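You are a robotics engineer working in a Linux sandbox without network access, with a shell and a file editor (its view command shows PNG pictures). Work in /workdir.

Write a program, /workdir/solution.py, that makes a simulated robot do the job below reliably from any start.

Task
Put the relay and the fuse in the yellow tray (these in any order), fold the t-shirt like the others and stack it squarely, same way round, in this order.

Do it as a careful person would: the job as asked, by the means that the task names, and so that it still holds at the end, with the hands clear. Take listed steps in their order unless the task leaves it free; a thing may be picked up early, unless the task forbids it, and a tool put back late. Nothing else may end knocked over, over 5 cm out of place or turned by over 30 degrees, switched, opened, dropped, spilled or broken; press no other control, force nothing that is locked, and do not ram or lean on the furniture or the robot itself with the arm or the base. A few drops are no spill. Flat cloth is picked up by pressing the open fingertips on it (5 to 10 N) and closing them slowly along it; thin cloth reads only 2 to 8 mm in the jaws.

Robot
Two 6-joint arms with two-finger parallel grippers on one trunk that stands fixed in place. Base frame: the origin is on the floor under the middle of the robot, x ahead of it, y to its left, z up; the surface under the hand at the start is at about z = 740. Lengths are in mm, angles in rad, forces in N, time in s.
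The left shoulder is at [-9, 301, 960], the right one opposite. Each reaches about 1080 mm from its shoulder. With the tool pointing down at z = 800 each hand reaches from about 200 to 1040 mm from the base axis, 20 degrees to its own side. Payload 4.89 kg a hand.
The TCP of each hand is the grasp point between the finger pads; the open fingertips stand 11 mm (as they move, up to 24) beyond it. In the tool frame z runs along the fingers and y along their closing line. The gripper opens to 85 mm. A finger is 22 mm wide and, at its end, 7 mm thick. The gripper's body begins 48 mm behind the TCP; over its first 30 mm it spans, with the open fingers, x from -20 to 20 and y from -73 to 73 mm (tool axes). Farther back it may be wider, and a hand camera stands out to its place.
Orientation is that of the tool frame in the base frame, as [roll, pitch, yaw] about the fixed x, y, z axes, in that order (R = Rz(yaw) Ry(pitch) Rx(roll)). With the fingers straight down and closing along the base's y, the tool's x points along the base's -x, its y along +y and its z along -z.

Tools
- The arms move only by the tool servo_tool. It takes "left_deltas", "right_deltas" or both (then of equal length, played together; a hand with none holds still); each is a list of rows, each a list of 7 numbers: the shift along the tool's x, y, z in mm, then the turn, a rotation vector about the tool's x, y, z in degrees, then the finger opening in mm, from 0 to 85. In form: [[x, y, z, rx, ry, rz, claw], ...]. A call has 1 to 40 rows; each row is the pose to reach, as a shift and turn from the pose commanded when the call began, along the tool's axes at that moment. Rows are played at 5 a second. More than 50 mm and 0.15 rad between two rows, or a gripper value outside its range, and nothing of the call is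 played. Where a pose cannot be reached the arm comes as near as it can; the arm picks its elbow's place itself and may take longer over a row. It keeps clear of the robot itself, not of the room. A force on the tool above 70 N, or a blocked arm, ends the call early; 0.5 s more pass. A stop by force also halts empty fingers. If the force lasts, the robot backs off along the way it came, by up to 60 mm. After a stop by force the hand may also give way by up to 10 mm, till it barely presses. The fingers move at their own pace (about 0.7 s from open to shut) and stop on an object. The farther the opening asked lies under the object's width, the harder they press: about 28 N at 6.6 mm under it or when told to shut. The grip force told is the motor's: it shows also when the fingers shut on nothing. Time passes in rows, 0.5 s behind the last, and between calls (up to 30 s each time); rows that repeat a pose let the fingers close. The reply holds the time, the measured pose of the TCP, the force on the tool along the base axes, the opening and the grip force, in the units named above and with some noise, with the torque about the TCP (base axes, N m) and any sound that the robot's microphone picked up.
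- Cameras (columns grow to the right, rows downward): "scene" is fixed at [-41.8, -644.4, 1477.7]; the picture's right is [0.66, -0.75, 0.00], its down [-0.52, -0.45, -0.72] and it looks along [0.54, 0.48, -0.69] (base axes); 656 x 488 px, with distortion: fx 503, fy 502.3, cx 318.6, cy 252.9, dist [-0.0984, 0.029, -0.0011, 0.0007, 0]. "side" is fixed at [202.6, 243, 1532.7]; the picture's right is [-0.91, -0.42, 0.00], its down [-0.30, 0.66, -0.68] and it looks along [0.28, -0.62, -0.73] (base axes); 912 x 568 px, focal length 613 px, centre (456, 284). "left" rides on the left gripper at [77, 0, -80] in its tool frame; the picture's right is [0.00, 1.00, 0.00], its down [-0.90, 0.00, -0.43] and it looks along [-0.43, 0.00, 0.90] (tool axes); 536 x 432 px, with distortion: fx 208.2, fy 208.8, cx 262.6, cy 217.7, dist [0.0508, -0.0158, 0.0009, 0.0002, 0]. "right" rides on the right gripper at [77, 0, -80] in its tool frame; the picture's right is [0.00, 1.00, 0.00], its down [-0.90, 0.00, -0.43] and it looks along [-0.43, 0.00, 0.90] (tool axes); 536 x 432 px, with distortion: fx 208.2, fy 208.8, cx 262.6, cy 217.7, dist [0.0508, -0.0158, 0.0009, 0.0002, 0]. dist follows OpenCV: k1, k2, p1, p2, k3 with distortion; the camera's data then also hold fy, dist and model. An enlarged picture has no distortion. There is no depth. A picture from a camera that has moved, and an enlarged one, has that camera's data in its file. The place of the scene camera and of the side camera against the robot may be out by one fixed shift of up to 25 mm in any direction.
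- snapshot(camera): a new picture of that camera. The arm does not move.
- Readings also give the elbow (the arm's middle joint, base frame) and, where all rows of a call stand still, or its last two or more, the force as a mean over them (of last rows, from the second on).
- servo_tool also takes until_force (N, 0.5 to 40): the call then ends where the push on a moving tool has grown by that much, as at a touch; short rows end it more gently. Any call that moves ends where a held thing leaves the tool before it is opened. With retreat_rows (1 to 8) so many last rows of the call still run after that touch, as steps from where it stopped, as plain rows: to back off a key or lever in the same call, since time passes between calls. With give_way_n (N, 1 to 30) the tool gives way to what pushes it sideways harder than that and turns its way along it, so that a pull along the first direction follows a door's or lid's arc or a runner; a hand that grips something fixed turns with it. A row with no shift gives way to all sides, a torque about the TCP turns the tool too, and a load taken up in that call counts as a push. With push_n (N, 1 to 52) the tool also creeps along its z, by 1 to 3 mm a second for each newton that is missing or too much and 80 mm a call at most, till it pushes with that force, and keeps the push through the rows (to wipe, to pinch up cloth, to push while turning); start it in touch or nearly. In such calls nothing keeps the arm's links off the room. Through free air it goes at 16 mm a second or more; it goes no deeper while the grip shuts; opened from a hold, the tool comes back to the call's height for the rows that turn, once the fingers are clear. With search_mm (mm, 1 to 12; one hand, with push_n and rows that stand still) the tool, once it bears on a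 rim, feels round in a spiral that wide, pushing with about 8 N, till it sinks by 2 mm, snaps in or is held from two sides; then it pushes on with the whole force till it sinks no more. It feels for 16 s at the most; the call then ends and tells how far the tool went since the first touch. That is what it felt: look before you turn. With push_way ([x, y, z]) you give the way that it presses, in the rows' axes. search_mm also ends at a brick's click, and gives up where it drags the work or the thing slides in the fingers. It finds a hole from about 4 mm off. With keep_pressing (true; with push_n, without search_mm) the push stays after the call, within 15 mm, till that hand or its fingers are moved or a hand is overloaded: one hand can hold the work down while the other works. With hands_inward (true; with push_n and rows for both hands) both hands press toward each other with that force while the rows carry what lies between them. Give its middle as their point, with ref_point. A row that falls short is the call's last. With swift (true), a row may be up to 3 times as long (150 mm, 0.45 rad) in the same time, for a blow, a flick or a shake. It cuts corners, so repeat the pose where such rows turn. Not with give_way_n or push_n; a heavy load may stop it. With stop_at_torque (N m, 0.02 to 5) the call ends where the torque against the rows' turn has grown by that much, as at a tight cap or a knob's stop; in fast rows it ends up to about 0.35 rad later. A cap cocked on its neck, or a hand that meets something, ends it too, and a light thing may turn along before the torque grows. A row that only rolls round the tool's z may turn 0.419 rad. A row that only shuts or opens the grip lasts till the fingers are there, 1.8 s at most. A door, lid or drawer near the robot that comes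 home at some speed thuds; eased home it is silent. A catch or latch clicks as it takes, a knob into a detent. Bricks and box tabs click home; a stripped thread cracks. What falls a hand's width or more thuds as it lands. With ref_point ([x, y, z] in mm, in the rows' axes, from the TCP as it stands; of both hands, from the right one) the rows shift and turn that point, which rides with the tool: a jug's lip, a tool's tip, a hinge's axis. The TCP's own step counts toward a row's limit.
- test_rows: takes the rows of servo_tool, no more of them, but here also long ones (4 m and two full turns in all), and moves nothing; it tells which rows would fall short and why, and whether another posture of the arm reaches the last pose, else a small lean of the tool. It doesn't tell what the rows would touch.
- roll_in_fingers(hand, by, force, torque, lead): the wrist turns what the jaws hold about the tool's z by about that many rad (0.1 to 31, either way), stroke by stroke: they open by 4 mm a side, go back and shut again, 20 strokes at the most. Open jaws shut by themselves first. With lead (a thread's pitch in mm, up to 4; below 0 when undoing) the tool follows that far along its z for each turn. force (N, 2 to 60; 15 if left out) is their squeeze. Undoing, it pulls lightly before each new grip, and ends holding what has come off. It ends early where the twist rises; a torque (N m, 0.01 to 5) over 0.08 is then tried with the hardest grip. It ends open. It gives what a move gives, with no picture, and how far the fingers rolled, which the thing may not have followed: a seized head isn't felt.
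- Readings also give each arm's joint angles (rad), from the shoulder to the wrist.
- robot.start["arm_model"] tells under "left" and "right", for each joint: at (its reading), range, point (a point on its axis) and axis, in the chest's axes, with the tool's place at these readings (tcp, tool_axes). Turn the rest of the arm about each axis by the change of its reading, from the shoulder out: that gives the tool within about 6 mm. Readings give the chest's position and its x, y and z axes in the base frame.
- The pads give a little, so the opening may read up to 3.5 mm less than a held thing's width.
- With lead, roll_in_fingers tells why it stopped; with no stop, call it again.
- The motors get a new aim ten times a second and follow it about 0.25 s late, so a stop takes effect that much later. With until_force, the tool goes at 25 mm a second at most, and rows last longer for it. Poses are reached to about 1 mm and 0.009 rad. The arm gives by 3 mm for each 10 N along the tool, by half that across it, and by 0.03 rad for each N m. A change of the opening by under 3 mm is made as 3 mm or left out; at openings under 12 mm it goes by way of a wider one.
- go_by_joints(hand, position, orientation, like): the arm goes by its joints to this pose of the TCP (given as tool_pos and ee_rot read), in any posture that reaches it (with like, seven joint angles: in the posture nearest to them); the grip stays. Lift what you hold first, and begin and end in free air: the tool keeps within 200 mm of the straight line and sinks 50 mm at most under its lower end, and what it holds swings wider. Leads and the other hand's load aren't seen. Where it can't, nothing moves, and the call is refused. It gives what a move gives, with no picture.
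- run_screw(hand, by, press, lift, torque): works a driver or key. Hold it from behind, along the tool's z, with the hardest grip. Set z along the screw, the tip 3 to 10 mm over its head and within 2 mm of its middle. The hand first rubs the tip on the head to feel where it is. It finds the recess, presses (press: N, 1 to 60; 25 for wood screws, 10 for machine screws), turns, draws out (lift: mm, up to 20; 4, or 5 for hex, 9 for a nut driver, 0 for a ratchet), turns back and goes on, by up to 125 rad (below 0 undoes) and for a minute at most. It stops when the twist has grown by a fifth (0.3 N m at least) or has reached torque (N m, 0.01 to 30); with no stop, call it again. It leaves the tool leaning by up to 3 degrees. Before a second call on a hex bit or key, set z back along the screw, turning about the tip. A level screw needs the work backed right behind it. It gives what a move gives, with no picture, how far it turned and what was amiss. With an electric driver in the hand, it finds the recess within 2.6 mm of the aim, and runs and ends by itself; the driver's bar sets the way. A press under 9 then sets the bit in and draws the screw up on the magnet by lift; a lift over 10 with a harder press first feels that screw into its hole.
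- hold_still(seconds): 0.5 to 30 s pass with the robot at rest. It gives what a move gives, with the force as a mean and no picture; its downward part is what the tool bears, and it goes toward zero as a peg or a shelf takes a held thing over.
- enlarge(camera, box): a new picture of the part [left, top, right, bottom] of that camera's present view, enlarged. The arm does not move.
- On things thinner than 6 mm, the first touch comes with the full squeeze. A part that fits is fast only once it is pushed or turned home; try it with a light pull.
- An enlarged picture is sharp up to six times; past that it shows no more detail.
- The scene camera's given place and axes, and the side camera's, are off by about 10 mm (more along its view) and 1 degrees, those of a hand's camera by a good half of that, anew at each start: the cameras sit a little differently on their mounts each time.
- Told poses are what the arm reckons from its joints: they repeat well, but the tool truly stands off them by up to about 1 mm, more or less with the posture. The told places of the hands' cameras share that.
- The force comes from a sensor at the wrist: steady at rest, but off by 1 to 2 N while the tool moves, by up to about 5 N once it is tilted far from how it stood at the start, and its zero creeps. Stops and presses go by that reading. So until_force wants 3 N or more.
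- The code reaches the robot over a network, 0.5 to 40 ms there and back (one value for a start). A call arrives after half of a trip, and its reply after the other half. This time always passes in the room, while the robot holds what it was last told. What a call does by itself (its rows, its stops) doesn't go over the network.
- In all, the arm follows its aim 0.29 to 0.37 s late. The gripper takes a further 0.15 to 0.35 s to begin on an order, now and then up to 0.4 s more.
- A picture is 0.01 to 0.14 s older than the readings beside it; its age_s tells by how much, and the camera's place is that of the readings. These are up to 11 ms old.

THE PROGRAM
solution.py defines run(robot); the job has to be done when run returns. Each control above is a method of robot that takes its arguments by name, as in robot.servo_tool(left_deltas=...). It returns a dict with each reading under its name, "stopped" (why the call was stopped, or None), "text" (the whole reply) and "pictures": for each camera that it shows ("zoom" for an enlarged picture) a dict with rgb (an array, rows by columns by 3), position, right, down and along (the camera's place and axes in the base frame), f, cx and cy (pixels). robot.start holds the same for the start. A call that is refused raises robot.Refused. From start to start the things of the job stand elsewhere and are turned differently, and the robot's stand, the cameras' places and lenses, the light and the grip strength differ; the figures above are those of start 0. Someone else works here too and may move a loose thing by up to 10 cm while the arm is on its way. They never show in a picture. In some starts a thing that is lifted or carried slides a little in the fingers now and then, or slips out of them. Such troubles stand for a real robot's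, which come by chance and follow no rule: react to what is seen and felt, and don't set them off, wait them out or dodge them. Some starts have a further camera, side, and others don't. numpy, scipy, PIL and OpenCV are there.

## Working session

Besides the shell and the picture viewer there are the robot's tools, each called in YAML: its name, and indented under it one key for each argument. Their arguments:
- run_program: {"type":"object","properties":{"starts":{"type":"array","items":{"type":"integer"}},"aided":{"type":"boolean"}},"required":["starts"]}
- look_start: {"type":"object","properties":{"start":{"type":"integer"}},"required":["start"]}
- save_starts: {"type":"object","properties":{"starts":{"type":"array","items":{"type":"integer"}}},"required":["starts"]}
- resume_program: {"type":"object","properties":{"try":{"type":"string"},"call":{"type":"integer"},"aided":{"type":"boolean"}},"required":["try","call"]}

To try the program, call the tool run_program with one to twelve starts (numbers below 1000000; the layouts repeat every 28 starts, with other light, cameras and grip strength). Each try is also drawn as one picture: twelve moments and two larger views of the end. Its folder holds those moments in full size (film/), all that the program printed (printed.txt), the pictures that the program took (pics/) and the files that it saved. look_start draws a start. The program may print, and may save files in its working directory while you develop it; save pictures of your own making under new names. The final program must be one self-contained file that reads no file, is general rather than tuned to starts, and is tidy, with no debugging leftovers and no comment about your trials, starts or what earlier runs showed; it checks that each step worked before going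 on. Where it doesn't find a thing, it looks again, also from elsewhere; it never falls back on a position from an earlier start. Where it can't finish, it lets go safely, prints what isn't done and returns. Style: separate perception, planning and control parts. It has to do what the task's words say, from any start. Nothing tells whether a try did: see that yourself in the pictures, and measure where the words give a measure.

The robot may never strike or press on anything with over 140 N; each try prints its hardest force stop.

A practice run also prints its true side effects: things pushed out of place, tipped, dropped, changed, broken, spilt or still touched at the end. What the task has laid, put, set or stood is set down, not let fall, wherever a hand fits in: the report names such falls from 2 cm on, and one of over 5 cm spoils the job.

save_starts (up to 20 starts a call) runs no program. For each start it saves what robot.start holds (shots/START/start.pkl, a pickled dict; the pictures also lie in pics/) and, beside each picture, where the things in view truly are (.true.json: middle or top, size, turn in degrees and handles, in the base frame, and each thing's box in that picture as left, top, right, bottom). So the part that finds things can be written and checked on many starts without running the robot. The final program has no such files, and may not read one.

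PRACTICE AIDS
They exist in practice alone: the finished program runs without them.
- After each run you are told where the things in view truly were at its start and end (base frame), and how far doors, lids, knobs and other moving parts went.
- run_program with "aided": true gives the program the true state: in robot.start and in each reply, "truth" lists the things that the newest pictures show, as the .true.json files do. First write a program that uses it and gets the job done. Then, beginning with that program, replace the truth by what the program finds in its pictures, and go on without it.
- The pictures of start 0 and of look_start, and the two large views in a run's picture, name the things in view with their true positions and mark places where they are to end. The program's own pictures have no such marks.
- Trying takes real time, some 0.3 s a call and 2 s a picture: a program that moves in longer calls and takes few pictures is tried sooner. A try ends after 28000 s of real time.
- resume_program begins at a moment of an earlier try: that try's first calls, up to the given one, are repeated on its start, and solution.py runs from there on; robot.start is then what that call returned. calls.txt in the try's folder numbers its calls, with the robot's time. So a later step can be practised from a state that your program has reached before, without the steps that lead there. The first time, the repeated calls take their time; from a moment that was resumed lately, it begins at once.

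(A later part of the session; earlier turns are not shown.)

```bash
cd /workdir && cat src/b2_cloth.py && cat src/d2_plan.py
```

```text
# ======================================================================================
# Perception: the loose shirt
# ======================================================================================
# A place on the flat shirt is (distance down from the top of the collar, distance from the middle).
LENGTH, HALF_WIDTH = 660.0, 238.0
SLEEVE = np.array([(285.0, 250), (297, 286), (171, 371), (60, 215)])


def neckline(depth, half=85.0, count=9):
    b = np.linspace(half, -half, count)
    return np.c_[depth * (1 - (b / half) ** 2) ** 0.65, b]


COLLAR = np.vstack([SLEEVE[-1:], neckline(22), SLEEVE[-1:] * (1, -1)])


class Sheet(Chart):
    """Where the loose shirt lies on the mat, seen from above. What the pile hides is unknown."""

    def __init__(self, views, mat, pile, level=TABLE + 5):
        half = vec(mat.length, mat.width) / 2 + 30
        super().__init__(mat.centre - half, mat.centre + half, 3.0)
        cloth, bare = np.zeros((2,) + self.xy.shape[:2], bool)
        for view in views:
            kind, clear = view.kinds(self.xy, level), mat.outside(self.xy) < 8
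            for z in (TABLE, TABLE + 20, PILE_TOP) if pile else ():
                share = (z - level) / (view.position[2] - level)
                clear &= pile.outside(self.xy + share * (view.position[:2] - self.xy)) > 17
            cloth |= clear & (kind == CLOTH)
            bare |= clear & np.isin(kind, (MAT, YELLOW))
        parts = blobs(grown(grown(cloth & ~bare, -2), 2), 300)
        if not parts:
            raise Trouble('the shirt is not to be seen')
        self.mask = ndimage.binary_fill_holes(parts[0])
        self.points = self.xy[self.mask]
        self.area = len(self.points) * self.step ** 2
        self.field = cv2.GaussianBlur(self.mask.astype('f4') - (bare & ~self.mask), (0, 0), 1.7)

    def tip(self, reach, depth=42.0):
        """A spot just inside the cloth where a measure (one value for each point) is greatest, and the way in."""
        end = self.points[np.argmax(reach)]
        inward = unit(self.points[norm(self.points - end, axis=1) < depth].mean(0) - end)
        return end + depth / 2 * inward, inward

    def edge(self, xy, direction, reach=330.0):
        """Where a line from a point first meets the cloth."""
        line = xy + np.outer(np.arange(0, reach, 1.5), direction)
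        inside = self.read(self.mask.astype('f4'), line, cv2.INTER_LINEAR) > 0.5
        if not inside.any():
            raise Trouble('the shirt does not lie where it was laid')
        return line[np.argmax(inside)]

    def agreement(self, chain, frames):
        """How well a piece of outline follows the cloth's edge, for each frame (x, y, angle); 1 is best."""
        points, normals = (a @ (1, 1j) for a in along_outline(chain, 12.0, closed=False))
        origins, turns = (frames[:, :2] @ (1, 1j))[:, None], np.exp(1j * np.radians(frames[:, 2:]))
        inner, outer = (origins + turns * (points + s * normals) for s in (-8, 8))
        inner, outer = (self.read(self.field, np.stack([z.real, z.imag], -1), cv2.INTER_LINEAR) for z in (inner, outer))
        return (inner - outer).sum(1) / (0.6 + 0.7 * (abs(inner) + abs(outer) > 0.3) * 2).sum(1)


def find_collar(sheet):
    """The frame, pointing left or right, in which the shoulders and a sleeve fit the cloth's edge best; and that fit."""
    def fit(frames):
        sleeves = [sheet.agreement(chain, frames) for chain in (SLEEVE, SLEEVE[::-1] * (1, -1))]
        return 0.45 * sheet.agreement(COLLAR, frames) + 0.25 * sheet.agreement(COLLAR[1:-1], frames) \
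            + 0.3 * np.max(sleeves, 0)

    border = sheet.outline(sheet.mask)[::3]
    tries = np.vstack([np.c_[border - 22 * way(a), np.full(len(border), a)] for a in np.r_[-150:-41:6, 42:151:6]])
    tries, found = tries[np.argsort(-fit(tries))], []
    while len(found) < 3 and len(tries):
        best = polish(lambda p: -fit(p[None])[0], tries[0], vec(8, 8, 3))
        found.append((fit(best[None])[0], Patch(best[:2], best[2], 0, 0)))
        tries = tries[norm(tries[:, :2] - tries[0, :2], axis=1) > 70]
    return max(found, key=lambda f: f[0])


def neckline_strength(view, frame, level):
    """How clearly a line runs across the cloth where the front's neckline would be."""
    offsets = np.arange(-30.0, 45.0, 1.5)
    curve = neckline(85, count=41)[6:-6]
    normals = unit(np.gradient(curve, axis=0)) @ np.array([[0, 1], [-1, 0]])
    best = 0.0
    for shift in (-12, -6, 0, 6, 12):
        shade = view.shade(frame.points(curve[:, None] + (0, shift) + offsets[:, None] * normals[:, None]), level)
        ridge = ndimage.gaussian_filter1d(shade, 4.0, axis=1) - ndimage.gaussian_filter1d(shade, 1.0, axis=1)
        best = max(best, np.percentile(ndimage.maximum_filter1d(ridge, 3, axis=1), 30, axis=0)[8:-8].max())
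    return best


def creased(view, frame, level, depth):
    """The share of the chest in which creases or edges show, darker by so much than the cloth beside them."""
    local = Chart((0, -150), (PACKET[0], 150), 2.0).xy
    shade = cv2.GaussianBlur(view.shade(frame.points(local), level), (0, 0), sigmaX=1.8, sigmaY=1.2)
    chest = (abs(local - (195, 0)) < (150, 122)).all(-1) & (norm(local / (128, 112), axis=-1) > 1)
    return (cv2.morphologyEx(shade, cv2.MORPH_BLACKHAT, disc(6))[chest] > depth).mean()


def refit_collar(sheet, frame):
    """The frame near a given one that fits the shoulders, the near sleeve and the near side best, and that fit."""
    flank = np.array([(340.0, HALF_WIDTH), (295, HALF_WIDTH)])

    def fit(p):
        return sum(w * sheet.agreement(chain, p[None])[0] for w, chain in (
            (0.5, COLLAR), (0.25, COLLAR[1:-1]), (0.1, SLEEVE), (0.15, flank)))

    tries = [np.r_[frame.point(a, b), frame.angle + turn] for a in (-24, -12, 0, 12, 24) for b in (-24, -12, 0, 12, 24) for turn in (-5, 0, 5)]
    best = polish(lambda p: -fit(p), max(tries, key=fit), vec(6, 6, 2))
    return fit(best), Patch(best[:2], best[2], 0, 0)


def lengths(sheet, frame, sides):
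    """How far the cloth reaches from the collar, along lines at these distances from the middle."""
    return vec(*(frame.local(sheet.edge(frame.point(LENGTH + 90, b), -way(frame.angle), 650))[0] for b in sides))


def widths(sheet, frame, a):
    """Where the cloth's near and far edges lie, so far down from the collar."""
    return vec(*(frame.local(sheet.edge(frame.point(a, 380 * s), -s * way(frame.angle + 90), 380))[1] for s in (1, -1)))


def overhangs(sheet, pile):
    """How far cloth stands out over each of the pile's edges: collar end, left, other end, right."""
    local = pile.local(sheet.points)
    local = local[pile.outside(sheet.points) < 200]
    return np.r_[local.max(0), -local.min(0)] - np.tile(PACKET, 2) / 2


# ======================================================================================
# Planning: handling the shirt
# ======================================================================================
HANG = TABLE + 810
TIP = 24.0
SWAYS = np.array([(0.0, 0.0)] + [lean * way(a) for lean, step in ((10, 60), (21, 36), (33, 30)) for a in range(0, 360, step)])
# A line of cloth that two hands hold: its middle, direction and height, the fingers' lean, and how steeply it falls.
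Bar = namedtuple('Bar', 'middle angle z lean slope', defaults=[(0.0, 0.0), 0.0])


def pinch_pose(arm, xy, closing, gap, floor, wall, prefer=None):
    """The most upright pose with both open fingertips on a spot, closing along an angle if the arm can."""
    wanted = nearest_yaw(arm, xy, closing, -35.0 * arm.side if prefer is None else prefer)
    options = [(yaw, lean) for yaw in np.linspace(wanted, arm.heading(xy), 7) for lean in range(-38, 39, 2)]
    poses = np.array([pose(xy - fingertip(gap) * way(lean)[1] * way(yaw),
                           floor + 2 + vec(fingertip(gap), 11) @ abs(way(lean)), yaw, gap, lean * way(yaw))
                      for yaw, lean in options])
    length, (room, links) = arm.stretch(poses[:, :3], poses[:, LEAN]), arm.shape(poses)
    good = (length < arm.FARTHEST - 6) & (length > arm.NEAREST + 3) & (room > 0) & (wall_room(links, wall) > 0)
    cost = np.where(good, [abs(lean) + 0.35 * abs(yaw - wanted) for yaw, lean in options], np.inf)
    return poses[np.argmin(cost)] if good.any() else None


def tip_offset(lean):
    """From the TCP to the tips of the shut fingers."""
    tilt = np.radians(norm(lean, axis=-1, keepdims=True))
    return TIP * np.concatenate([unit(lean) * np.sin(tilt), -np.cos(tilt)], -1)


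def bar_of(held):
    """The line from the first hand's fingertips to the second's, and its length."""
    a, b = (p[:3] + tip_offset(p[LEAN]) for p in held.values())
    return Bar((a + b)[:2] / 2, angle_of(b - a), (a + b)[2] / 2), norm((b - a)[:2])


def carried(arms, held, course, wall):
    """Waypoints by which two hands take the line between them along a course, leaning to keep clear of each other."""
    start, length = bar_of(held)
    legs, last = {h: [] for h in held}, {h: np.zeros(2) for h in held}
    for bar in course:
        poses, costs, links = [], [], []
        for (hand, p), end in zip(held.items(), (-0.5, 0.5)):
            out, down = end * length * way(bar.slope)
            tips = pose(bar.middle + out * way(bar.angle), bar.z - down + TIP, p[YAW] + wrap(bar.angle - start.angle), 0, bar.lean)
            tried = arms[hand].leaned(tips + np.pad(SWAYS, ((0, 0), (4, 1))))
            tried[:, :3] -= tip_offset(tried[:, LEAN]) + TIP * UP
            room, shape = own_room(arms[hand], tried, wall)
            poses.append(tried)
            links.append(shape)
            costs.append(4 * np.maximum(0, 12 - room) + norm(tried[:, LEAN] - bar.lean, axis=1) + 0.6 * norm(SWAYS - last[hand], axis=1))
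        cost = np.add.outer(*costs)
        for count in (1, 400):
            i, j = np.unravel_index(np.argsort(cost, None)[:count], cost.shape)
            squeeze = np.maximum(0, 45 - link_distance(links[0][i], links[1][j]))
            if not squeeze.any():
                break
        best = np.argmin(cost[i, j] + 3 * squeeze)
        for hand, tried, k in zip(held, poses, (i[best], j[best])):
            legs[hand].append(tried[k])
            last[hand] = SWAYS[k]
    return legs


def lifted(start, top):
    """The course from a line on the table up to one in the air: straight up at first, then over."""
    turn, rise = wrap(top.angle - start.angle), top.z - start.z
    return [Bar(start.middle + k * (top.middle - start.middle), start.angle + k * turn, start.z + rise * h)
            for k, h in ((0, 0.1), (0.05, 0.4), (0.3, 0.75), (0.65, 0.97), (1, 1))]


def reared(start, length, top, slope):
    """The same, but the line's first end rises ahead of the other, so that cloth which lies across it slides off."""
    foot, turn = start.middle + length / 2 * way(start.angle), wrap(top.angle - start.angle)
    course = [Bar(foot - length / 2 * way(s)[0] * way(start.angle), start.angle, start.z + rise + length / 2 * way(s)[1], slope=s)
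              for s, rise in ((0.1 * slope, 25), (0.45 * slope, 30), (0.8 * slope, 35), (slope, 70))]
    middle = (course[-1].middle + top.middle) / 2
    return course + [Bar(middle, start.angle + turn / 2, top.z - 0.4 * length * way(0.6 * slope)[1], slope=0.6 * slope), top]


def draped(end, ahead, profile, tilt):
    """The course that lays down what hangs from a line; the profile is (distance before the end, height above it)."""
    last = len(profile) - 1
    return [Bar(end.middle - before * ahead, end.angle, end.z + height, -tilt * ahead * max(0, 1 - (last - i) / 2))
            for i, (before, height) in enumerate(profile)]


class Lane:
    """The free part of the mat between the tray and the pile, and how the arms reach it."""

    def __init__(self, arms, near, wall, tray, pile):
        self.arms, self.near, self.wall, self.tray, self.pile = arms, near, wall, tray, pile
        self.left, self.right = tray.corners()[:, 1].min(), pile.corners()[:, 1].max() + 10

    def middle(self, right_room, left_room):
        """The y nearest to the robot's middle that leaves so much room to the pile and to the tray."""
        return min(max(-70.0, self.right + right_room), self.left - left_room)

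    def floor(self, xy):
        return PILE_TOP if self.pile.outside(xy) < 70 else TABLE

    def pinch(self, hand, xy, closing, gap, floor=TABLE, prefer=None):
        return pinch_pose(self.arms[hand], xy, closing, gap, floor, self.wall, prefer)

    def reach(self, ys, z, lean):
        """The least and the greatest x at which the hands reach their y's at a height, leaning so far at most."""
        xs = np.arange(150.0, self.wall - 55, 10)
        good = np.ones(len(xs), bool)
        for hand, y in ys.items():
            arm = self.arms[hand]
            poses = np.array([pose((x, y), z, 0, 0) for x in xs])
            poses[:, YAW] = arm.heading(poses)
            poses = arm.leaned(poses)
            good &= (arm.shape(poses)[0] > 5) & (norm(poses[:, LEAN], axis=1) <= lean)
        if not good.any():
            raise Trouble('the hands do not both reach the free part of the mat')
        run = xs[blobs(good[None], 1)[0][0]]
        return run[0], run[-1]

    def within_reach(self, bar, length):
        """A line along y, moved along x as far as the hands need it."""
        ys = {h: bar.middle[1] + SIDE[h] * length / 2 for h in HANDS}
        return bar._replace(middle=vec(np.clip(bar.middle[0], *self.reach(ys, bar.z + TIP, 60)), bar.middle[1]))

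    def hold(self, points, closing, gap, floor, plan):
        """How two hands best pinch two spots and take them along the course that a plan makes of their line."""
        options = []
        for order in (HANDS, HANDS[::-1]):
            choices = [[self.pinch(h, xy, closing, gap, floor, prefer) for prefer in (-88, 88)] for h, xy in zip(order, points)]
            for pair in itertools.product(*([p for p in c if p is not None] for c in choices)):
                held = dict(zip(order, pair))
                if spare_room(self.arms, {h: p[None] for h, p in held.items()}, self.wall) < -12:
                    continue
                legs = carried(self.arms, held, sum(plan(*bar_of(held)), []), self.wall)
                paths = densify(self.arms, {h: [shifted(p, 100), p] + legs[h] for h, p in held.items()}, 45.0)
                room = spare_room(self.arms, paths, self.wall)
                effort = sum(norm(p[-1, LEAN]) + norm(held[h][LEAN]) + abs(p[:, YAW] - self.arms[h].heading(p)).max() / 12
                             for h, p in paths.items())
                options.append((3 * min(room, 30) - effort, room, held))
        return max(options, key=lambda o: o[0], default=(-np.inf, -np.inf, None))

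    def trail(self, hand):
        """Where the low end of the shirt comes down from a hand, and where that hand goes to draw it out."""
        arm, other = self.arms[hand], self.arms[OTHER[hand]]
        spots = Chart((self.near + 95, self.right + 50), (self.near + 480, self.left - 50), 25.0).xy.reshape(-1, 2)
        aloft = arm.shape(arm.leaned(np.array([pose(xy, HANG, arm.heading(xy), 0) for xy in spots])))[0]
        taken = norm(spots - other.base[:2], axis=1)
        options = []
        for turn in range(-40, 81, 20):
            ends = spots + 330 * way(arm.side * (90 + turn))
            line = np.linspace(spots, ends, 5)
            free = np.min([self.tray.outside(line).min(0) - 110, self.pile.outside(line).min(0) - 60,
                           line[3, :, 0] - self.near - 80, self.wall - 170 - ends[:, 0], 4 * (aloft - 2),
                           taken - 400, 900 - taken, norm(ends - arm.base[:2], axis=1) - 330], 0)
            score = np.minimum(free, 30) - abs(turn) / 4 - norm((spots + ends) / 2 - (560, -60), axis=1) / 25
            options.append((score.max(), spots[np.argmax(score)], ends[np.argmax(score)]))
        return max(options, key=lambda o: o[0])[1:]

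    def side_course(self, start, length, sense, slope, room):
        """Hangs the shirt from one side and lays it flat, away from the robot (sense 1) or toward it (-1)."""
        y = self.middle(355, 352) + 315 - length / 2
        ys = {h: y + SIDE[h] * length / 2 for h in HANDS}
        low, high = self.reach(ys, TABLE + 35, 30)
        if sense > 0:
            ends = np.arange(self.near + 395, min(self.wall - 90, np.clip(890, self.near + 396, max(830, self.near + 460))), 10)
            free = room(np.stack(np.meshgrid(ends, y + np.linspace(-380, 280, 15)), -1)).min(0) > 15
            x = min(high, ends[max(0, np.logical_and.accumulate(free).sum() - 1)])
        else:
            x = max(low, self.near + 25)
        profile = [(575, 565), (430, 400), (300, 265), (160, 125), (62, 42), (0, 0)]
        course = [self.within_reach(bar, length) for bar in draped(Bar(vec(x, y), 90.0, TABLE + 12), vec(sense, 0), profile, 0)]
        return reared(start, length, course[0], slope) if slope else lifted(start, course[0]), course[1:]

    def tuck_course(self, start, _, short):
        """Lifts the flat shirt by a line across it and lays it down over its hem, which points toward the tray."""
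        y = min(self.left - 42, 160) - short
        profile = V.get('tuck', [(345, 315), (270, 235), (170, 135), (70, 45), (0, 0)])
        course = draped(Bar(vec(start.middle[0], y), 0.0, TABLE + 16), vec(0, 1), profile, 20)
        return lifted(start, course[0]), course[1:]

    def stack_course(self, start, offset):
        """Hangs the shirt from a side fold and lays it on the pile there and back, so that both sides go under."""
        pile = self.pile
        end = Bar(pile.point(offset, V.get('edge', -122)), pile.angle + 180, PILE_TOP + 26)
        profile = V.get('stack', [(40, 520), (55, 470), (270, 262), (165, 150), (100, 75), (45, 28), (0, 0)])
        course = draped(end, -way(pile.angle + 90), profile, V.get('tilt', 30))
        return lifted(start, course[0]), course[1:]

    def stack_strain(self, centres, angles):
        """How hard it is for the hands to lay the shirt on a pile at these poses."""
        frames = np.exp(1j * angles)
        left, right = (complex(*self.arms[h].base[:2]) for h in HANDS)
        far = np.maximum(abs(centres + frames * (-160 + 142j) - left), abs(centres + frames * (-160 - 128j) - left) + 15)
        near = abs(centres + frames * (95 - 128j) - right)
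        crossed = abs(centres + frames * (-160 - 128j) - right)
        overhang = self.near - centres.real + abs(frames.real) * PACKET[0] / 2 + abs(frames.imag) * PACKET[1] / 2
        askew = abs(wrap(np.degrees(angles) + 85))
        return sum(weight * np.maximum(0, excess) for weight, excess in (
            (0.4, far - 930), (2, far - 1015), (1, 370 - near), (0.4, 430 - crossed), (2, 340 - crossed),
            (0.35, overhang), (2.5, askew - 15)))
```

```bash
cd /workdir && cat src/f_job.py && cat src/z0.py src/z_lanes.py src/z1.py
```

```text
# ======================================================================================
# Control: the job
# ======================================================================================
class Bench:
    """What is known of the work place, and the looking that it takes."""

    def __init__(self, hands):
        self.hands, self.arms = hands, hands.arms
        self.mat = self.tray = self.pile = self.floor = None

    @property
    def near(self):
        return self.mat.centre[0] - self.mat.length / 2

    def parked(self, hand, farther=0.0):
        y = SIDE[hand] * (max(420, SIDE[hand] * self.mat.centre[1] + 520) + farther)
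        return pose((430, y), 1200, 0, self.hands.pose[hand][GAP])

    def travel(self, goals, height=900.0, then=()):
        """Takes hands up and over to their goals; an idle hand that is in the way steps aside."""
        hands, best = self.hands, None
        raised = {h: shifted(p, max(0, height - p[2])) for h, p in hands.pose.items()}
        paths = {h: [raised[h]] + list(w) for h, w in goals.items()}
        plans = [[paths]]
        for farther in (0.0, 280.0):
            both = {h: [raised[h], self.parked(h, farther)] for h in HANDS if h not in goals and raised[h][GAP] > 20 and self.mat}
            both.update(paths)
            plans += [[both]] + [[{h: w} for h, w in order] for order in itertools.permutations(both.items())]
        for hand, other in itertools.permutations(HANDS):
            if raised[hand][GAP] > 20 and self.mat:
                low = shifted(self.parked(hand), raised[hand][2] - 1200)
                for way_out in ([shifted(raised[hand], xy=low[:2])], [raised[hand], low]):
                    plans.append([{hand: way_out + [self.parked(hand)]}] + [{h: w} for h, w in (
                        (other, paths.get(other)), (hand, goals.get(hand))) if w])
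        for plan in plans:
            start, room = dict(hands.pose), np.inf
            for leg in plan:
                room = min(room, hands.room(leg, start))
                start.update({h: w[-1] for h, w in leg.items()})
            if best is None or room > best[0] + 5:
                best = room, plan
            if room > 15:
                break
        hands.move(*best[1], *then)

    def survey(self, spread=0.0):
        """Pictures of the whole mat from both hands."""
        spots = {h: self.mat.centre + vec(-30, SIDE[h] * (300 + spread)) for h in HANDS}
        self.travel({h: [lookout(self.arms[h], vec(xy[0], np.clip(xy[1], *sorted((-50 * SIDE[h], 900 * SIDE[h])))), 660)]
                     for h, xy in spots.items()})
        return [self.hands.look(h) for h in HANDS]

    def explore(self):
        """Finds the mat and the tray."""
        views = self.hands.first_views
        for lean in (0.0, -15.0, 15.0):
            self.hands.move({h: [pose(p[:2], 1260, 0, 85, (lean, 0))] for h, p in self.hands.pose.items()})
            views = views + [self.hands.look(h) for h in HANDS]
            self.mat = find_mat(views)
            if self.mat:
                break
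        else:
            raise Trouble('the mat is not to be seen')
        for spread in (0.0, 150.0, -100.0):
            views = views + self.survey(spread)
            self.mat = find_mat(views)
            self.tray = find_tray(views[2:], self.mat)
            self.pile = find_pile(views[-2:], self.mat)
            if self.tray and self.pile:
                self.hands.wall = self.mat.centre[0] + self.mat.length / 2 + 10
                return views[-2:]
        raise Trouble('the tray or the pile is not to be seen')

    def overlook(self, points, z, among=HANDS):
        """A picture of these points from above, and the hand that took it."""
        _, goal, hand = max((overlook(self.arms[h], points, z, self.hands.wall) + (h,) for h in among), key=lambda o: o[0])
        goals, other = {hand: [goal]}, self.hands.pose[OTHER[hand]]
        if norm(other[:2] - points.mean(0)) < 480:
            goals[OTHER[hand]] = [shifted(self.parked(OTHER[hand]), gap=85)]
        self.travel(goals, 880)
        return self.hands.look(hand), hand

    def hand_for(self, *spots):
        """The hand that reaches these spots more easily."""
        return min(HANDS, key=lambda h: max(abs(norm(xy - self.arms[h].base[:2]) - 600) for xy in spots))


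class Parts:
    """Puts the small parts in the tray."""
    NAMES = ('relay', 'fuse')

    def __init__(self, bench):
        self.bench, self.hands = bench, bench.hands
        self.seen, self.mistaken = {}, []

    def candidates(self, view, name):
        """What may be a part in a picture; the relay's white label is not the fuse."""
        found = find_parts(view, name, self.bench.mat)
        relays = find_parts(view, 'relay', self.bench.mat)[:1] if name == 'fuse' and found else []
        return [f for f in found if all(norm(f[1].centre - relay.centre) > 22 for _, relay in relays)]

    def note(self, views, names=NAMES):
        """Notes where these pictures show the parts; the clearest sight of each counts."""
        for name in names:
            found = [(flaw + 0.4 * sum(norm(box.centre - xy) < 40 for xy in self.mistaken), box)
                     for view in views for flaw, box in self.candidates(view, name)]
            flaw, box = min(found, key=lambda f: f[0], default=(np.inf, None))
            self.seen[name] = box if flaw < 0.8 else None

    def stowed(self, name):
        return self.seen[name] is not None and self.bench.tray.outside(self.seen[name].centre) < -8

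    def find(self, name):
        """Looks over the mat, then along its edges from outside."""
        bench, mat = self.bench, self.bench.mat
        if self.seen[name] is None:
            self.note(bench.survey(), [name])
        for ahead, left in ((-1, 0.75), (-1, 0.3), (-0.2, 1.05), (-0.3, 0.4), (-1, -0.2), (0.3, 0.6)):
            if self.seen[name] is not None:
                return
            xy = mat.point(ahead * (mat.length / 2 + 20), left * mat.width / 2)
            hand = bench.hand_for(xy)
            with suppress(Trouble):
                bench.travel({hand: [camera_pose(bench.arms[hand], xy, TABLE + 380, bench.arms[hand].heading(xy))]})
                self.note([self.hands.look(hand)], [name])
        if self.seen[name] is None:
            raise Trouble('the %s is not to be seen' % name)

    def sight(self, hand, name, around):
        """The part in a new picture, and the tray too if that shows."""
        view = self.hands.look(hand)
        self.bench.tray = find_tray([view], self.bench.mat) or self.bench.tray
        found = [box for _, box in self.candidates(view, name) if norm(box.centre - around) < 150]
        self.seen[name] = found[0] if found else None
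        if not found:
            self.mistaken.append(around)
            raise Trouble('the %s is no longer where it was' % name)
        return found[0]

    def pick(self, hand, name):
        hands, arm, part = self.hands, self.hands.arms[hand], self.seen[name]
        for _ in range(4):
            eye = 2 * part.centre - self.bench.mat.nearest(part.centre, 40 if name == 'fuse' else 0)
            self.bench.travel({hand: [camera_pose(arm, eye, TABLE + 250, arm.heading(eye))]}, 860)
            part, before = self.sight(hand, name, part.centre), part
            if norm(part.centre - before.centre) > 35:
                continue
            others = [self.bench.tray] + [box for n, box in self.seen.items() if n != name and box is not None]
            grasp = part_grasp(arm, part, name == 'relay' or part.length > 1.6 * part.width, others)
            hands.move({hand: [shifted(grasp, 62)]})
            if norm(self.sight(hand, name, part.centre).centre - part.centre) < 14:
                break
            part = self.seen[name]
        else:
            raise Trouble('the %s does not stay put' % name)
        hands.move({hand: [grasp]}, speed=140)
        hands.grip([hand], 10)
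        if hands.gap(hand) < 14:
            raise Trouble('the %s is not in the fingers' % name)

    def place(self, hand, name):
        hands, arm = self.hands, self.hands.arms[hand]
        low = hands.pose[hand]
        for height in (45, 45, 17):
            tray = self.bench.tray
            slots = [tray.point(s * 0.21 * tray.length, 0) for s in (1, -1)]
            other = next((self.seen[n] for n in self.NAMES if n != name and self.stowed(n)), None)
            slot = max(slots, key=lambda xy: xy[0] if other is None else norm(xy - other.centre))
            goal = pose(slot, low[2] + height, nearest_yaw(arm, slot, tray.angle + 90), low[GAP])
            if height == 17:
                hands.move({hand: [goal]}, speed=120)
            elif norm(goal[:2] - hands.pose[hand][:2]) > 12:
                self.bench.travel({hand: [goal]}, goal[2] + 14 * (other is not None))
                self.bench.tray = find_tray([hands.look(hand)], self.bench.mat) or tray
            if hands.gap(hand) < 14:
                raise Trouble('the %s slipped out' % name)
        hands.touch_down(hand, 20, 4)
        hands.grip([hand], hands.gap(hand) + 18)
        hands.move({hand: [shifted(hands.pose[hand], 75)]}, speed=250)

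    def check(self, hand):
        tray, arm = self.bench.tray, self.hands.arms[hand]
        self.bench.travel({hand: [lookout(arm, tray.centre, 380, arm.heading(tray.centre))]}, 840)
        view, before = self.hands.look(hand), dict(self.seen)
        self.bench.tray = find_tray([view], self.bench.mat) or tray
        self.note([view])
        return before

    def stow_all(self, views):
        self.note(views)
        for _ in range(8):
            name = next((n for n in self.NAMES if not self.stowed(n)), None)
            if name is None:
                return
            self.find(name)
            if self.stowed(name):
                continue
            hand = self.bench.hand_for(self.seen[name].centre, self.bench.tray.centre)
            try:
                self.pick(hand, name)
                self.place(hand, name)
            except Trouble as trouble:
                print('Trying again: %s.' % trouble)
                self.let_go(hand)
            before = self.check(hand)
            self.seen.update({n: box for n, box in before.items() if n != name and self.seen[n] is None})
        if not all(self.stowed(n) for n in self.NAMES):
            raise Trouble('the relay or the fuse is not in the tray')

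    def let_go(self, hand):
        """Sets down whatever the hand still holds and opens it."""
        hands = self.hands
        if hands.pose[hand][GAP] < 20:
            if hands.gap(hand) > 14:
                hands.touch_down(hand, min(95, hands.pose[hand][2] - TABLE - 20), 4)
            hands.grip([hand], min(85, hands.gap(hand) + 25))


class Pile:
    """Slides the pile of folded shirts to where the work needs it, and back."""

    def __init__(self, bench):
        self.bench, self.hands, self.level = bench, bench.hands, PILE_TOP
        views = bench.survey()
        bench.floor = Floor(views, bench.mat)
        bench.pile = find_pile(views, bench.mat, bench.pile) or bench.pile
        view = self.sight()
        self.home = bench.pile = collar_first(view, bench.pile)

    def sight(self):
        """Finds the pile anew. Returns the picture."""
        bench = self.bench
        for margin in (60, 200, 330):
            box = bench.pile._replace(length=PACKET[0] + margin, width=PACKET[1] + margin)
            view, _ = bench.overlook(box.corners(), self.level, ['right'])
            pile = find_pile([view], bench.mat, bench.pile, self.level)
            if pile:
                moved, bench.pile = norm(pile.centre - box.centre), pile
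                if moved < margin / 2 + 15:
                    return view
        raise Trouble('the pile is not to be seen')

    def slide(self, strain, room=None):
        """Pushes the pile as long as that lowers a strain."""
        bench, hands = self.bench, self.hands
        pushes = Pushes(hands.arms['right'], bench.mat, room or bench.floor)
        self.sight()
        for _ in range(9):
            push = pushes.best(bench.pile, strain)
            if push is None:
                break
            course, expected = pushes.course(bench.pile, *push)
            note('push %s -> %s' % (push, expected))
            try:
                bench.travel({'right': [shifted(course[0], 125)]}, 890, [({'right': course[:1]}, 220)])
                bench.pile = expected
                hands.move(({'right': course[1:-1]}, 120), ({'right': [course[-1], shifted(course[-1], 110)]}, 260))
            except Trouble as trouble:
                print('Looking at the pile again: %s.' % trouble)
            self.sight()
            note('pile %s' % (bench.pile,), pile=True)
        note('strain %.0f' % strain(np.array([complex(*bench.pile.centre)]), np.radians([bench.pile.angle]))[0])

    def off_home(self, centres, angles):
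        return abs(centres - complex(*self.home.centre)) + 3 * abs(wrap(np.degrees(angles) - self.home.angle))

    def clear_lane(self, y, room):
        """Slides the pile aside till all of it lies to the right of a line. Tells whether there was need to."""
        def strain(centres, angles):
            reach = abs(np.sin(angles)) * PACKET[0] / 2 + abs(np.cos(angles)) * PACKET[1] / 2
            return np.maximum(0, centres.imag + reach - y) + 0.1 * self.off_home(centres, angles)

        needed = self.bench.pile.corners()[:, 1].max() > y + 8
        if needed:
            self.slide(strain, room)
        return needed

    def put_back(self):
        self.slide(self.off_home)
        pile = self.bench.pile
        if norm(pile.centre - self.home.centre) > 40 or abs(wrap(pile.angle - self.home.angle)) > 20:
            raise Trouble('the pile is not back in its place')

KEYS = {0: [560, -25, 1050, 502, -565, 1117], 1: [383, -62, 1113, 480, -558, 1068], 2: [638, 226, 1049, 556, -229, 1064], 3: [506, 244, 1079, 567, -197, 1069], 4: [546, 124, 1056, 604, -276, 1097], 5: [546, 517, 1119, 551, -104, 1058], 6: [530, 181, 1099, 519, -213, 1116], 7: [591, 174, 1121, 672, -291, 1043], 8: [514, 581, 1062, 474, 24, 1105], 9: [597, 214, 1060, 630, -242, 1038], 10: [472, -50, 1111, 432, -557, 1077], 11: [469, -73, 1048, 499, -524, 1020], 12: [648, 323, 1036, 638, -259, 1074], 13: [565, 285, 1021, 539, -152, 1068], 14: [680, 237, 1048, 616, -215, 1035], 15: [635, 132, 1042, 614, -402, 1076], 16: [715, 296, 1018, 625, -314, 1036], 17: [601, 253, 1121, 664, -253, 1064], 18: [626, 283, 1099, 539, -269, 1059], 19: [633, 495, 1062, 548, -119, 1101], 20: [600, 312, 1086, 535, -168, 1107], 21: [510, 232, 1084, 537, -294, 1030], 22: [635, 249, 1089, 545, -132, 1115], 23: [506, 242, 1020,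 621, -192, 1054], 24: [652, 241, 1045, 538, -156, 1125], 25: [590, 118, 1108, 652, -378, 1045], 26: [604, 406, 1083, 554, -86, 1082], 27: [573, 194, 1035, 629, -308, 1029]}
LANES = {k: dict(tolerance=40, repeat=1) for k in range(28)}


import time, json, traceback
LOG = open('log.txt', 'a')
def log(*a): print(*a, file=LOG, flush=True)
np.set_printoptions(precision=1, suppress=True, linewidth=200)
V = {}; D = dict(t0=time.time(), k=0, T=None, cap=5200)
class Abort(BaseException): pass
class Spy:
    def __init__(s, r): s.r = r; s.start = r.start; s.Refused = r.Refused; s.n = 0; s.take(r.start)
    def take(s, o):
        for t in o.get('truth') or []:
            if t['name'] == 'orange t-shirt' and 'own_corners' in t: D['T'] = t
        P = sorted([t for t in o.get('truth') or [] if t['name'].startswith('folded')], key=lambda t: -t['centre'][2])
        if P: D['P'] = [(t['centre'][:2], wrap(t['yaw'] + 90)) for t in P]
    def __getattr__(s, k):
        def f(**a):
            if time.time() - D['t0'] > D['cap']: raise Abort()
            o = getattr(s.r, k)(**a); s.n += 1; s.take(o)
            if o.get('stopped'): log('   stop', s.n, o['stopped'][:150])
            if 'out of reach' in o.get('text', ''): log('   short', s.n, o['text'][:400])
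            return o
        return f
def overlay(sheet, views, level, lines, marks):
    ims = [sample(v.rgb, *v.project(sheet.xy, level)) for v in views]; im = ims[0]
    if len(views) > 1:
        k0, k1 = (v.kinds(sheet.xy, level) for v in views)
        use = ((sheet.xy[..., 1] < (views[0].position[1] + views[1].position[1]) / 2) & (k1 != 0)) | (k0 == 0); im[use] = ims[1][use]
    sc = 2; im = cv2.resize(np.clip(im * .88, 0, 255).astype('u1')[::-1, ::-1, ::-1].copy(), None, fx=sc, fy=sc); H, W = sheet.mask.shape
    px = lambda p: np.round((np.c_[W - 1 - (p[:, 1] - sheet.low[1]) / sheet.step, H - 1 - (p[:, 0] - sheet.low[0]) / sheet.step] + .5) * sc - .5).astype('i4')
    for pts, col in lines: cv2.polylines(im, [px(np.array(pts))], False, col, 1, cv2.LINE_AA)
    for m in marks: cv2.circle(im, tuple(int(x) for x in px(np.array([m]))[0]), 4, (0, 255, 0), 1, cv2.LINE_AA)
    if D['T']:
        for i, c in enumerate(D['T']['own_corners'] + [D['T']['neck']]): cv2.putText(im, '0123n'[i], tuple(int(x) for x in px(np.array([c[:2]]))[0] + (-4, 4)), 0, .4, (0, 0, 0), 1)
    return im
def note(text, *cams, sheet=None, marks=(), frame=None, box=None, views=None, level=TABLE + 5, trace=False, pile=False, face=None):
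    hands = D['hands']; o = hands.reading
    for c in cams:
        if c in hands.robot.start['pictures'] and not D.get('standin'): hands.robot.snapshot(camera=c)
    log(f"[#{hands.robot.n} t={o['clock']:.1f} real={time.time() - D['t0']:.0f}] {text} |".replace('np.float64', '').replace('array', ''), *[f"{h[0].upper()} {' '.join('%.0f' % x for x in hands.pose[h][:6])} F{','.join('%.0f' % x for x in o[h + '_contact_force'])} g{o[h + '_finger_gap']}" for h in HANDS if hands.pose[h][GAP] < 80])
    if D['T'] and (cams or sheet): log('      ~', *[','.join('%.0f' % x for x in c) for c in D['T']['own_corners'] + [D['T']['neck']]], 'top', round(D['T']['top_z']))
    if pile and 'P' in D: log('      pile truth', D['P'])
    if face is not None and D['T']:
        c = np.array(D['T']['own_corners'])[:, :2]; log('   truth face', ((c[3] - c[2]) @ across(-way(face.angle)) > 0) != bool(D.get('standin')))
    if trace: log(traceback.format_exc()[-900:])
    if sheet is not None:
        lines = [(sheet.outline(sheet.mask), (90, 40, 0))]
        if frame is not None and frame.length == 0: lines.append(([frame.point(*p) for p in np.vstack([SLEEVE, neckline(22), SLEEVE[::-1] * (1, -1)])], (255, 255, 255)))
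        elif frame is not None: lines += [([frame.point(0, b), frame.point(660, b)], (255, 255, 255)) for b in (143, -143)]
        if box is not None: lines.append((np.vstack([box.corners()] * 2), (255, 255, 255)))
        im = overlay(sheet, views or sheet.views, level, lines, marks); cv2.putText(im, f'#{hands.robot.n} {text[:40]}', (4, 14), 0, .5, (0, 0, 0), 1); cv2.imwrite(f"n{D['k']:02d}.jpg", im); D['k'] += 1
_init = Sheet.__init__
def _init2(s, views, *a): s.views = views; _init(s, views, *a)
Sheet.__init__ = _init2
_shut, _press, _move = Handling.shut, Handling.press, Hands.move
def shut2(s, *a, **k): note('down'); _shut(s, *a, **k); note('shut')
def move2(s, *legs, **k):
    try: _move(s, *legs, **k)
    except Trouble as t:
        if 'no room' in str(t):
            start = dict(s.pose)
            for leg in legs:
                g = leg[0] if isinstance(leg, tuple) else leg; d = densify(s.arms, {h: [start[h]] + list(g.get(h, [])) for h in HANDS}, 30.); start.update({h: p[-1] for h, p in d.items()})
                sh = {h: s.arms[h].shape(d[h]) for h in HANDS}; ld = link_distance(sh['left'][1], sh['right'][1])
                log('WHY', [(h, sh[h][0].min().round(), d[h][sh[h][0].argmin()].round().tolist(), 'low', ((sh[h][1][:, 2:7, :, 2].min(2) - Arm.RADII[2:7]).min() - TABLE).round(), 'wall', wall_room(sh[h][1], s.wall).min().round()) for h in HANDS], ld.min().round(), [d[h][ld.argmin()].round().tolist() for h in HANDS])
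        raise
Handling.shut, Hands.move = shut2, move2
def setup(robot):
    D['standin'] = 'WORLD' in globals(); robot = Spy(robot); hands = D['hands'] = Hands(robot); b = Bench(hands)
    key = min(KEYS, key=lambda k: norm(vec(*KEYS[k]) - (robot.start['left_tool_pos'] + robot.start['right_tool_pos']))); V.update(LANES.get(key, {})); log('layout', key, V)
    return hands, b
def guarded(f):
    try: f()
    except Abort: log('ABORT')
    except Exception: log(traceback.format_exc())
def shirt_job(b):
    pile = Pile(b); log('home', pile.home)
    sh = Shirt(b, pile)
    try:
        while True:
            sh.fold_and_stack(); note('SUCCESS')
            if D['standin'] or not V.get('repeat') or time.time() - D['t0'] > D['cap'] - 1500: break
    except Trouble as t: log('SHIRT', t)
    pile.put_back(); note('done', pile=True)
def run(robot):
    hands, b = setup(robot)
    def job():
        views = b.explore(); log('mat', b.mat, '\ntray', b.tray, '\npile', b.pile)
        try: V.get('skip') or Parts(b).stow_all(views)
        except Trouble as t: log('PARTS', t)
        note('parts done'); shirt_job(b)
    guarded(job)
def flat(robot):
    hands, b = setup(robot); V['attempts'] = 1; V['again'] = ()
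    def job():
        b.explore(); [t['p'].__setitem__(slice(0, 2), WORLD.tray[:2]) for t in WORLD.things.values()]; clear = Pile.clear_lane
        def clear2(s, y, room):
            clear(s, y, room)
            if n[0]: return True
            lane = Shirt(b, s).lane; WORLD.c.flat((lane.near + 235, lane.middle(355, 352) + 325), -90, bool(WORLD.calls % 2 or 1)); WORLD.c.set(WORLD.c.x + [0, 0, 12]); WORLD.quiet = 0; hands.wait(1); return True
        Pile.clear_lane = clear2; flat0 = Shirt.lies_flat; n = [0]
        def flat2(*a): n[0] += 1; return n[0] > 1 and flat0(*a)
        def stop(*a): raise Abort()
        globals().update(neckline_strength=lambda *a: 1., creased=lambda *a: 0.); Shirt.lies_flat = flat2; Shirt.shake_out = stop; shirt_job(b)
    guarded(job)
def back(robot):
    def bad(s): raise Trouble('forced')
    Shirt.inspect = bad; fs = Shirt.fold_and_stack
    def fs2(s): V['attempts'] = 2; V['tolerance'] = 60; return fs(s)
    Shirt.fold_and_stack = fs2; flat(robot)
def heap(robot):
    Shirt.TIME = 330; run(robot)
```

```bash
cd /workdir && cat src/a_head.py src/e_ctl.py && cat dev/l2.sh dev/ends.py dev/pick.py dev/mont.py && ls runs | tail -30
```

```text
"""Puts the relay and the fuse in the tray, then folds the T-shirt and stacks it on the pile."""
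import itertools
from collections import namedtuple
from contextlib import suppress
from functools import partial

import cv2
import numpy as np
from scipy import ndimage
from scipy.optimize import minimize
from scipy.spatial.transform import Rotation

# Lengths are in mm, angles in degrees, forces in N, all in the base frame.
TABLE = 740.0
PILE_TOP = TABLE + 39
PACKET = (372.0, 286.0)
HANDS = ('left', 'right')
SIDE = {'left': 1, 'right': -1}
OTHER = {'left': 'right', 'right': 'left'}
UP = np.array([0.0, 0.0, 1.0])
norm = np.linalg.norm


class Trouble(Exception):
    """A step did not work out."""


def vec(*values):
    return np.array(values, float)


def unit(v):
    return v / np.maximum(norm(v, axis=-1, keepdims=True), 1e-9)


def way(angle):
    """Level unit vector at an angle from the x axis."""
    return vec(np.cos(np.radians(angle)), np.sin(np.radians(angle)))


def angle_of(v):
    return np.degrees(np.arctan2(v[..., 1], v[..., 0]))


def wrap(angle, period=360.0):
    return (angle + period / 2) % period - period / 2


def across(v):
    """A level vector turned a quarter turn to the left."""
    return vec(-v[1], v[0])


def at(xy, z):
    return vec(xy[0], xy[1], z)



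# ======================================================================================
# Control: hands and eyes
# ======================================================================================
class Hands:
    """Moves both hands and keeps track of where they were told to be."""

    def __init__(self, robot):
        self.robot, self.reading = robot, robot.start
        self.arms = {h: Arm(h, robot.start) for h in HANDS}
        self.pose = {h: self.measured(h, min(85.0, robot.start[h + '_finger_gap'])) for h in HANDS}
        self.mounts, self.wall = {h: [] for h in HANDS}, np.inf
        self.first_views = [self.view_of(h, robot.start['pictures'][h]) for h in HANDS]

    def measured(self, hand, gap):
        axes = Rotation.from_euler('xyz', self.reading[hand + '_ee_rot']).as_matrix()
        return self.arms[hand].pose_of(vec(*self.reading[hand + '_tool_pos']), axes, gap)

    def gap(self, hand):
        return self.reading[hand + '_finger_gap']

    def force(self, hand):
        return vec(*self.reading[hand + '_contact_force'])

    def play(self, rows, **options):
        """Plays poses at five a second. Returns why the robot stopped early, or None."""
        count = len(next(iter(rows.values())))
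        for first in range(0, count, 40):
            arguments, swift = dict(options), False
            for hand, poses in rows.items():
                poses = np.vstack([self.pose[hand], poses[first:first + 40]])
                axes = tool_axes(poses)
                turns = Rotation.from_matrix(axes[0].T @ axes)
                swift |= norm(np.diff(poses[:, :3], axis=0), axis=1).max() > 49
                swift |= (turns[:-1].inv() * turns[1:]).magnitude().max() > 0.147
                arguments[hand + '_deltas'] = np.c_[(poses[1:, :3] - poses[0, :3]) @ axes[0],
                                                    turns[1:].as_rotvec(degrees=True), poses[1:, GAP]].tolist()
            if swift:
                arguments['swift'] = True
            try:
                self.reading = self.robot.servo_tool(**arguments)
            except self.robot.Refused as refusal:
                return str(refusal)
            why = self.reading['stopped'] or ('out of reach' if 'out of reach' in self.reading['text'] else None)
            for hand, poses in rows.items():
                goal = poses[first:first + 40][-1]
                gap = goal[GAP] if not why or self.pose[hand][GAP] == goal[GAP] else np.clip(self.gap(hand), 0, 85)
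                seen = self.measured(hand, gap)
                self.pose[hand] = seen if why or norm(seen[:3] - goal[:3]) > 15 else goal.copy()
            if why:
                return why
        return None

    def run(self, *stages):
        """Plays stages of rows as one move; a hand that a stage leaves out holds still in it."""
        last = dict(self.pose)
        rows = {h: [] for stage in stages for h in stage}
        for stage in stages:
            count = len(next(iter(stage.values())))
            for hand in rows:
                rows[hand] += list(stage.get(hand, [last[hand]] * count))
                last[hand] = rows[hand][-1]
        why = self.play({h: np.array(r) for h, r in rows.items()})
        if why:
            raise Trouble('a move was cut short: %s' % why)

    def room(self, goals, start=None):
        start = start or self.pose
        dense = densify(self.arms, {h: [start[h]] + list(goals.get(h, [])) for h in HANDS}, 30.0)
        return spare_room(self.arms, {h: p[1:] if len(p) > 1 else p for h, p in dense.items()}, self.wall)

    def move(self, *legs, speed=650.0):
        """Moves through waypoints. A leg is a dict of them by hand, or such a dict and its own speed."""
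        start, stages = dict(self.pose), []
        for leg in legs:
            goals, pace = leg if isinstance(leg, tuple) else (leg, speed)
            if self.room(goals, start) < -12:
                raise Trouble('the arms have no room for a move')
            stages.append(timed(densify(self.arms, {h: [start[h]] + list(w) for h, w in goals.items()}), pace))
            start.update({h: rows[-1] for h, rows in stages[-1].items()})
        self.run(*stages)

    def grip(self, hands, gap):
        self.run({h: [shifted(self.pose[h], 0.1 * k, gap) for k in range(1, 7)] for h in hands})

    def touch_down(self, hand, depth, force):
        """Lowers a hand slowly till it bears on something. Tells whether it did."""
        rows = [shifted(self.pose[hand], -dz) for dz in np.arange(2.5, depth + 1, 2.5)]
        return self.play({hand: np.array(rows)}, until_force=force) is not None

    def wait(self, seconds):
        self.reading = self.robot.hold_still(seconds=seconds)

    def view_of(self, hand, picture):
        if len(self.mounts[hand]) < 5 and self.gap(hand) > 84.5 and 'dist' in picture:
            error = View(picture).mount_error()
            self.mounts[hand] += [] if error is None else [error]
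        return View(picture, np.median(self.mounts[hand] or [np.zeros(4)], 0))

    def look(self, hand):
        return self.view_of(hand, self.robot.snapshot(camera=hand)['pictures'][hand])

    def look_closely(self, hand, view, corners, z):
        """An enlarged picture of the part of a hand's present view that holds these points."""
        u, v = view.project(corners, z)
        rows, columns = view.kind.shape
        box = np.clip([u.min(), v.min(), u.max(), v.max()], 0, [columns, rows] * 2).astype(int)
        if min(box[2:] - box[:2]) < 20:
            return view
        return self.view_of(hand, self.robot.enlarge(camera=hand, box=box.tolist())['pictures']['zoom'])
#!/bin/bash
r=$1; shift
W=${W:-140} /workdir/dev/lg.sh $r "$@" | sed 's/\] face/] F/' | grep -v 'push\|\] pile\|stop [0-9]* stopped in row . (left hand): the force\|hung\|end |\|laid\|draped\|^home\|^layout\|shut |\|slope 68\|\] side [0-9]\|stretched\|~~\|^<run\|\] strain\|\] tuck [0-9]\|\] stack [0-9]'
import sys,re,glob,os
sys.path.insert(0,'/workdir/dev')
from t_end import *
def shots(run):
    calls=[l.split() for l in open(run+'/calls.txt')]
    P=sorted(f for f in glob.glob(run+'/pics/*.png') if not os.path.basename(f).startswith('000'))
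    return dict(zip([int(c[0]) for c in calls if c[3] in('snapshot','enlarge')],P))
ims=[]
for s in sys.argv[2:]:
    run='/workdir/runs/%s_start%s'%(sys.argv[1],s); S=shots(run); L=open(run+'/log.txt').read().split('\n'); F=None; P=None
    for i,l in enumerate(L):
        m=re.match(r'\[#(\d+) [^\]]*\] (.*)',l)
        if not m: continue
        n,t=int(m[1]),m[2]
        f=re.search(r'Patch\(centre=\(\[(.*?)\]\), angle=\(?([-\d.]+)',t)
        def loc(F):
            if not L[i+1].strip().startswith('~'): return ''
            c=np.array([[float(x) for x in w.split(',')] for w in L[i+1].split()[1:6]]); return ' '.join('%.0f,%.0f'%tuple(p) for p in F.local(c[:,:2]))
        if t.startswith('flat?'): flat=t[:90]
        if t.startswith('pile '): P=Patch(vec(*map(float,f[1].split(','))),float(f[2]),372,286)
        if t.startswith('tucked'): F=Patch(vec(*map(float,f[1].split(','))),float(f[2]),0,0); tk=t[t.index('width=0)')+9:]+loc(F)
        if t.startswith('shut'): sh=t
        if t.startswith('stacked'):
            if 'pile truth' in L[i+2]: c=eval(L[i+2].split('truth')[1])[0]; P=Patch(vec(*c[0]),c[1],372,286)
            print(s,flat,'\n  ',tk,'\n  ',sh,'\n  ',t[:70],loc(Patch(P.point(186,0),P.angle+180,0,0)))
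            z=[p for k,p in S.items() if n-3<=k<=n and 'zoom' in p][-1]; im=top(z,P,PILE_TOP+14,m=60)[:,:406]; im=im.copy(); cv2.putText(im,'%s #%d'%(s,n),(4,16),0,.6,(0,0,0),2); ims.append(im)
while len(ims)%4: ims.append(ims[0]*0)
cv2.imwrite('/workdir/view/a.jpg',np.vstack([np.hstack(ims[i:i+4]) for i in range(0,len(ims),4)]))
import sys,re,glob
# prints overlay files of a run whose log line matches a pattern
run,pat=sys.argv[1],sys.argv[2]; k=0
for l in open(run+'/log.txt'):
    m=re.match(r'\[#\d+ [^\]]*\] (\w+\??) ?(\S*)',l)
    if not m: continue
    w,n=m.groups()
    if w in('end','tip','collar','tucked','stacked') or (w in('side','tuck') and n not in('hung','laid')):
        if re.fullmatch(pat,w): print(f'{run}/n{k:02d}.jpg',end=' ')
        k+=1
import sys, cv2, numpy as np
def mont(files, cols, out, w=None, labels=None):
    ims=[]
    for i,f in enumerate(files):
        im=cv2.imread(f) if isinstance(f,str) else f
        if im is None: im=np.zeros((100,100,3),np.uint8)
        if w: im=cv2.resize(im,(w,int(im.shape[0]*w/im.shape[1])),interpolation=cv2.INTER_AREA)
        im=im.copy()
        lab=labels[i] if labels else (f[-28:] if isinstance(f,str) else str(i))
        cv2.putText(im,lab,(3,14),cv2.FONT_HERSHEY_SIMPLEX,0.45,(0,0,0),3)
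        cv2.putText(im,lab,(3,14),cv2.FONT_HERSHEY_SIMPLEX,0.45,(0,255,255),1)
        ims.append(im)
    H=max(i.shape[0] for i in ims);W=max(i.shape[1] for i in ims)
    rows=(len(ims)+cols-1)//cols
    M=np.zeros((rows*H,cols*W,3),np.uint8)
    for k,im in enumerate(ims):
        r,c=divmod(k,cols);M[r*H:r*H+im.shape[0],c*W:c*W+im.shape[1]]=im
    cv2.imwrite(out,M)
if __name__=='__main__':
    mont(sys.argv[4:],int(sys.argv[1]),sys.argv[3],int(sys.argv[2]) or None)
012_start23
013_start16
013_start18
013_start2
013_start22
013_start24
013_start6
014_start18
015_start2
016_start18
016_start2
016_start6
017_start16
017_start18
017_start2
017_start22
017_start23
017_start7
018_start14
018_start16
018_start18
018_start19
018_start22
018_start26
019_start12
019_start15
019_start2
019_start27
019_start5
019_start6
```

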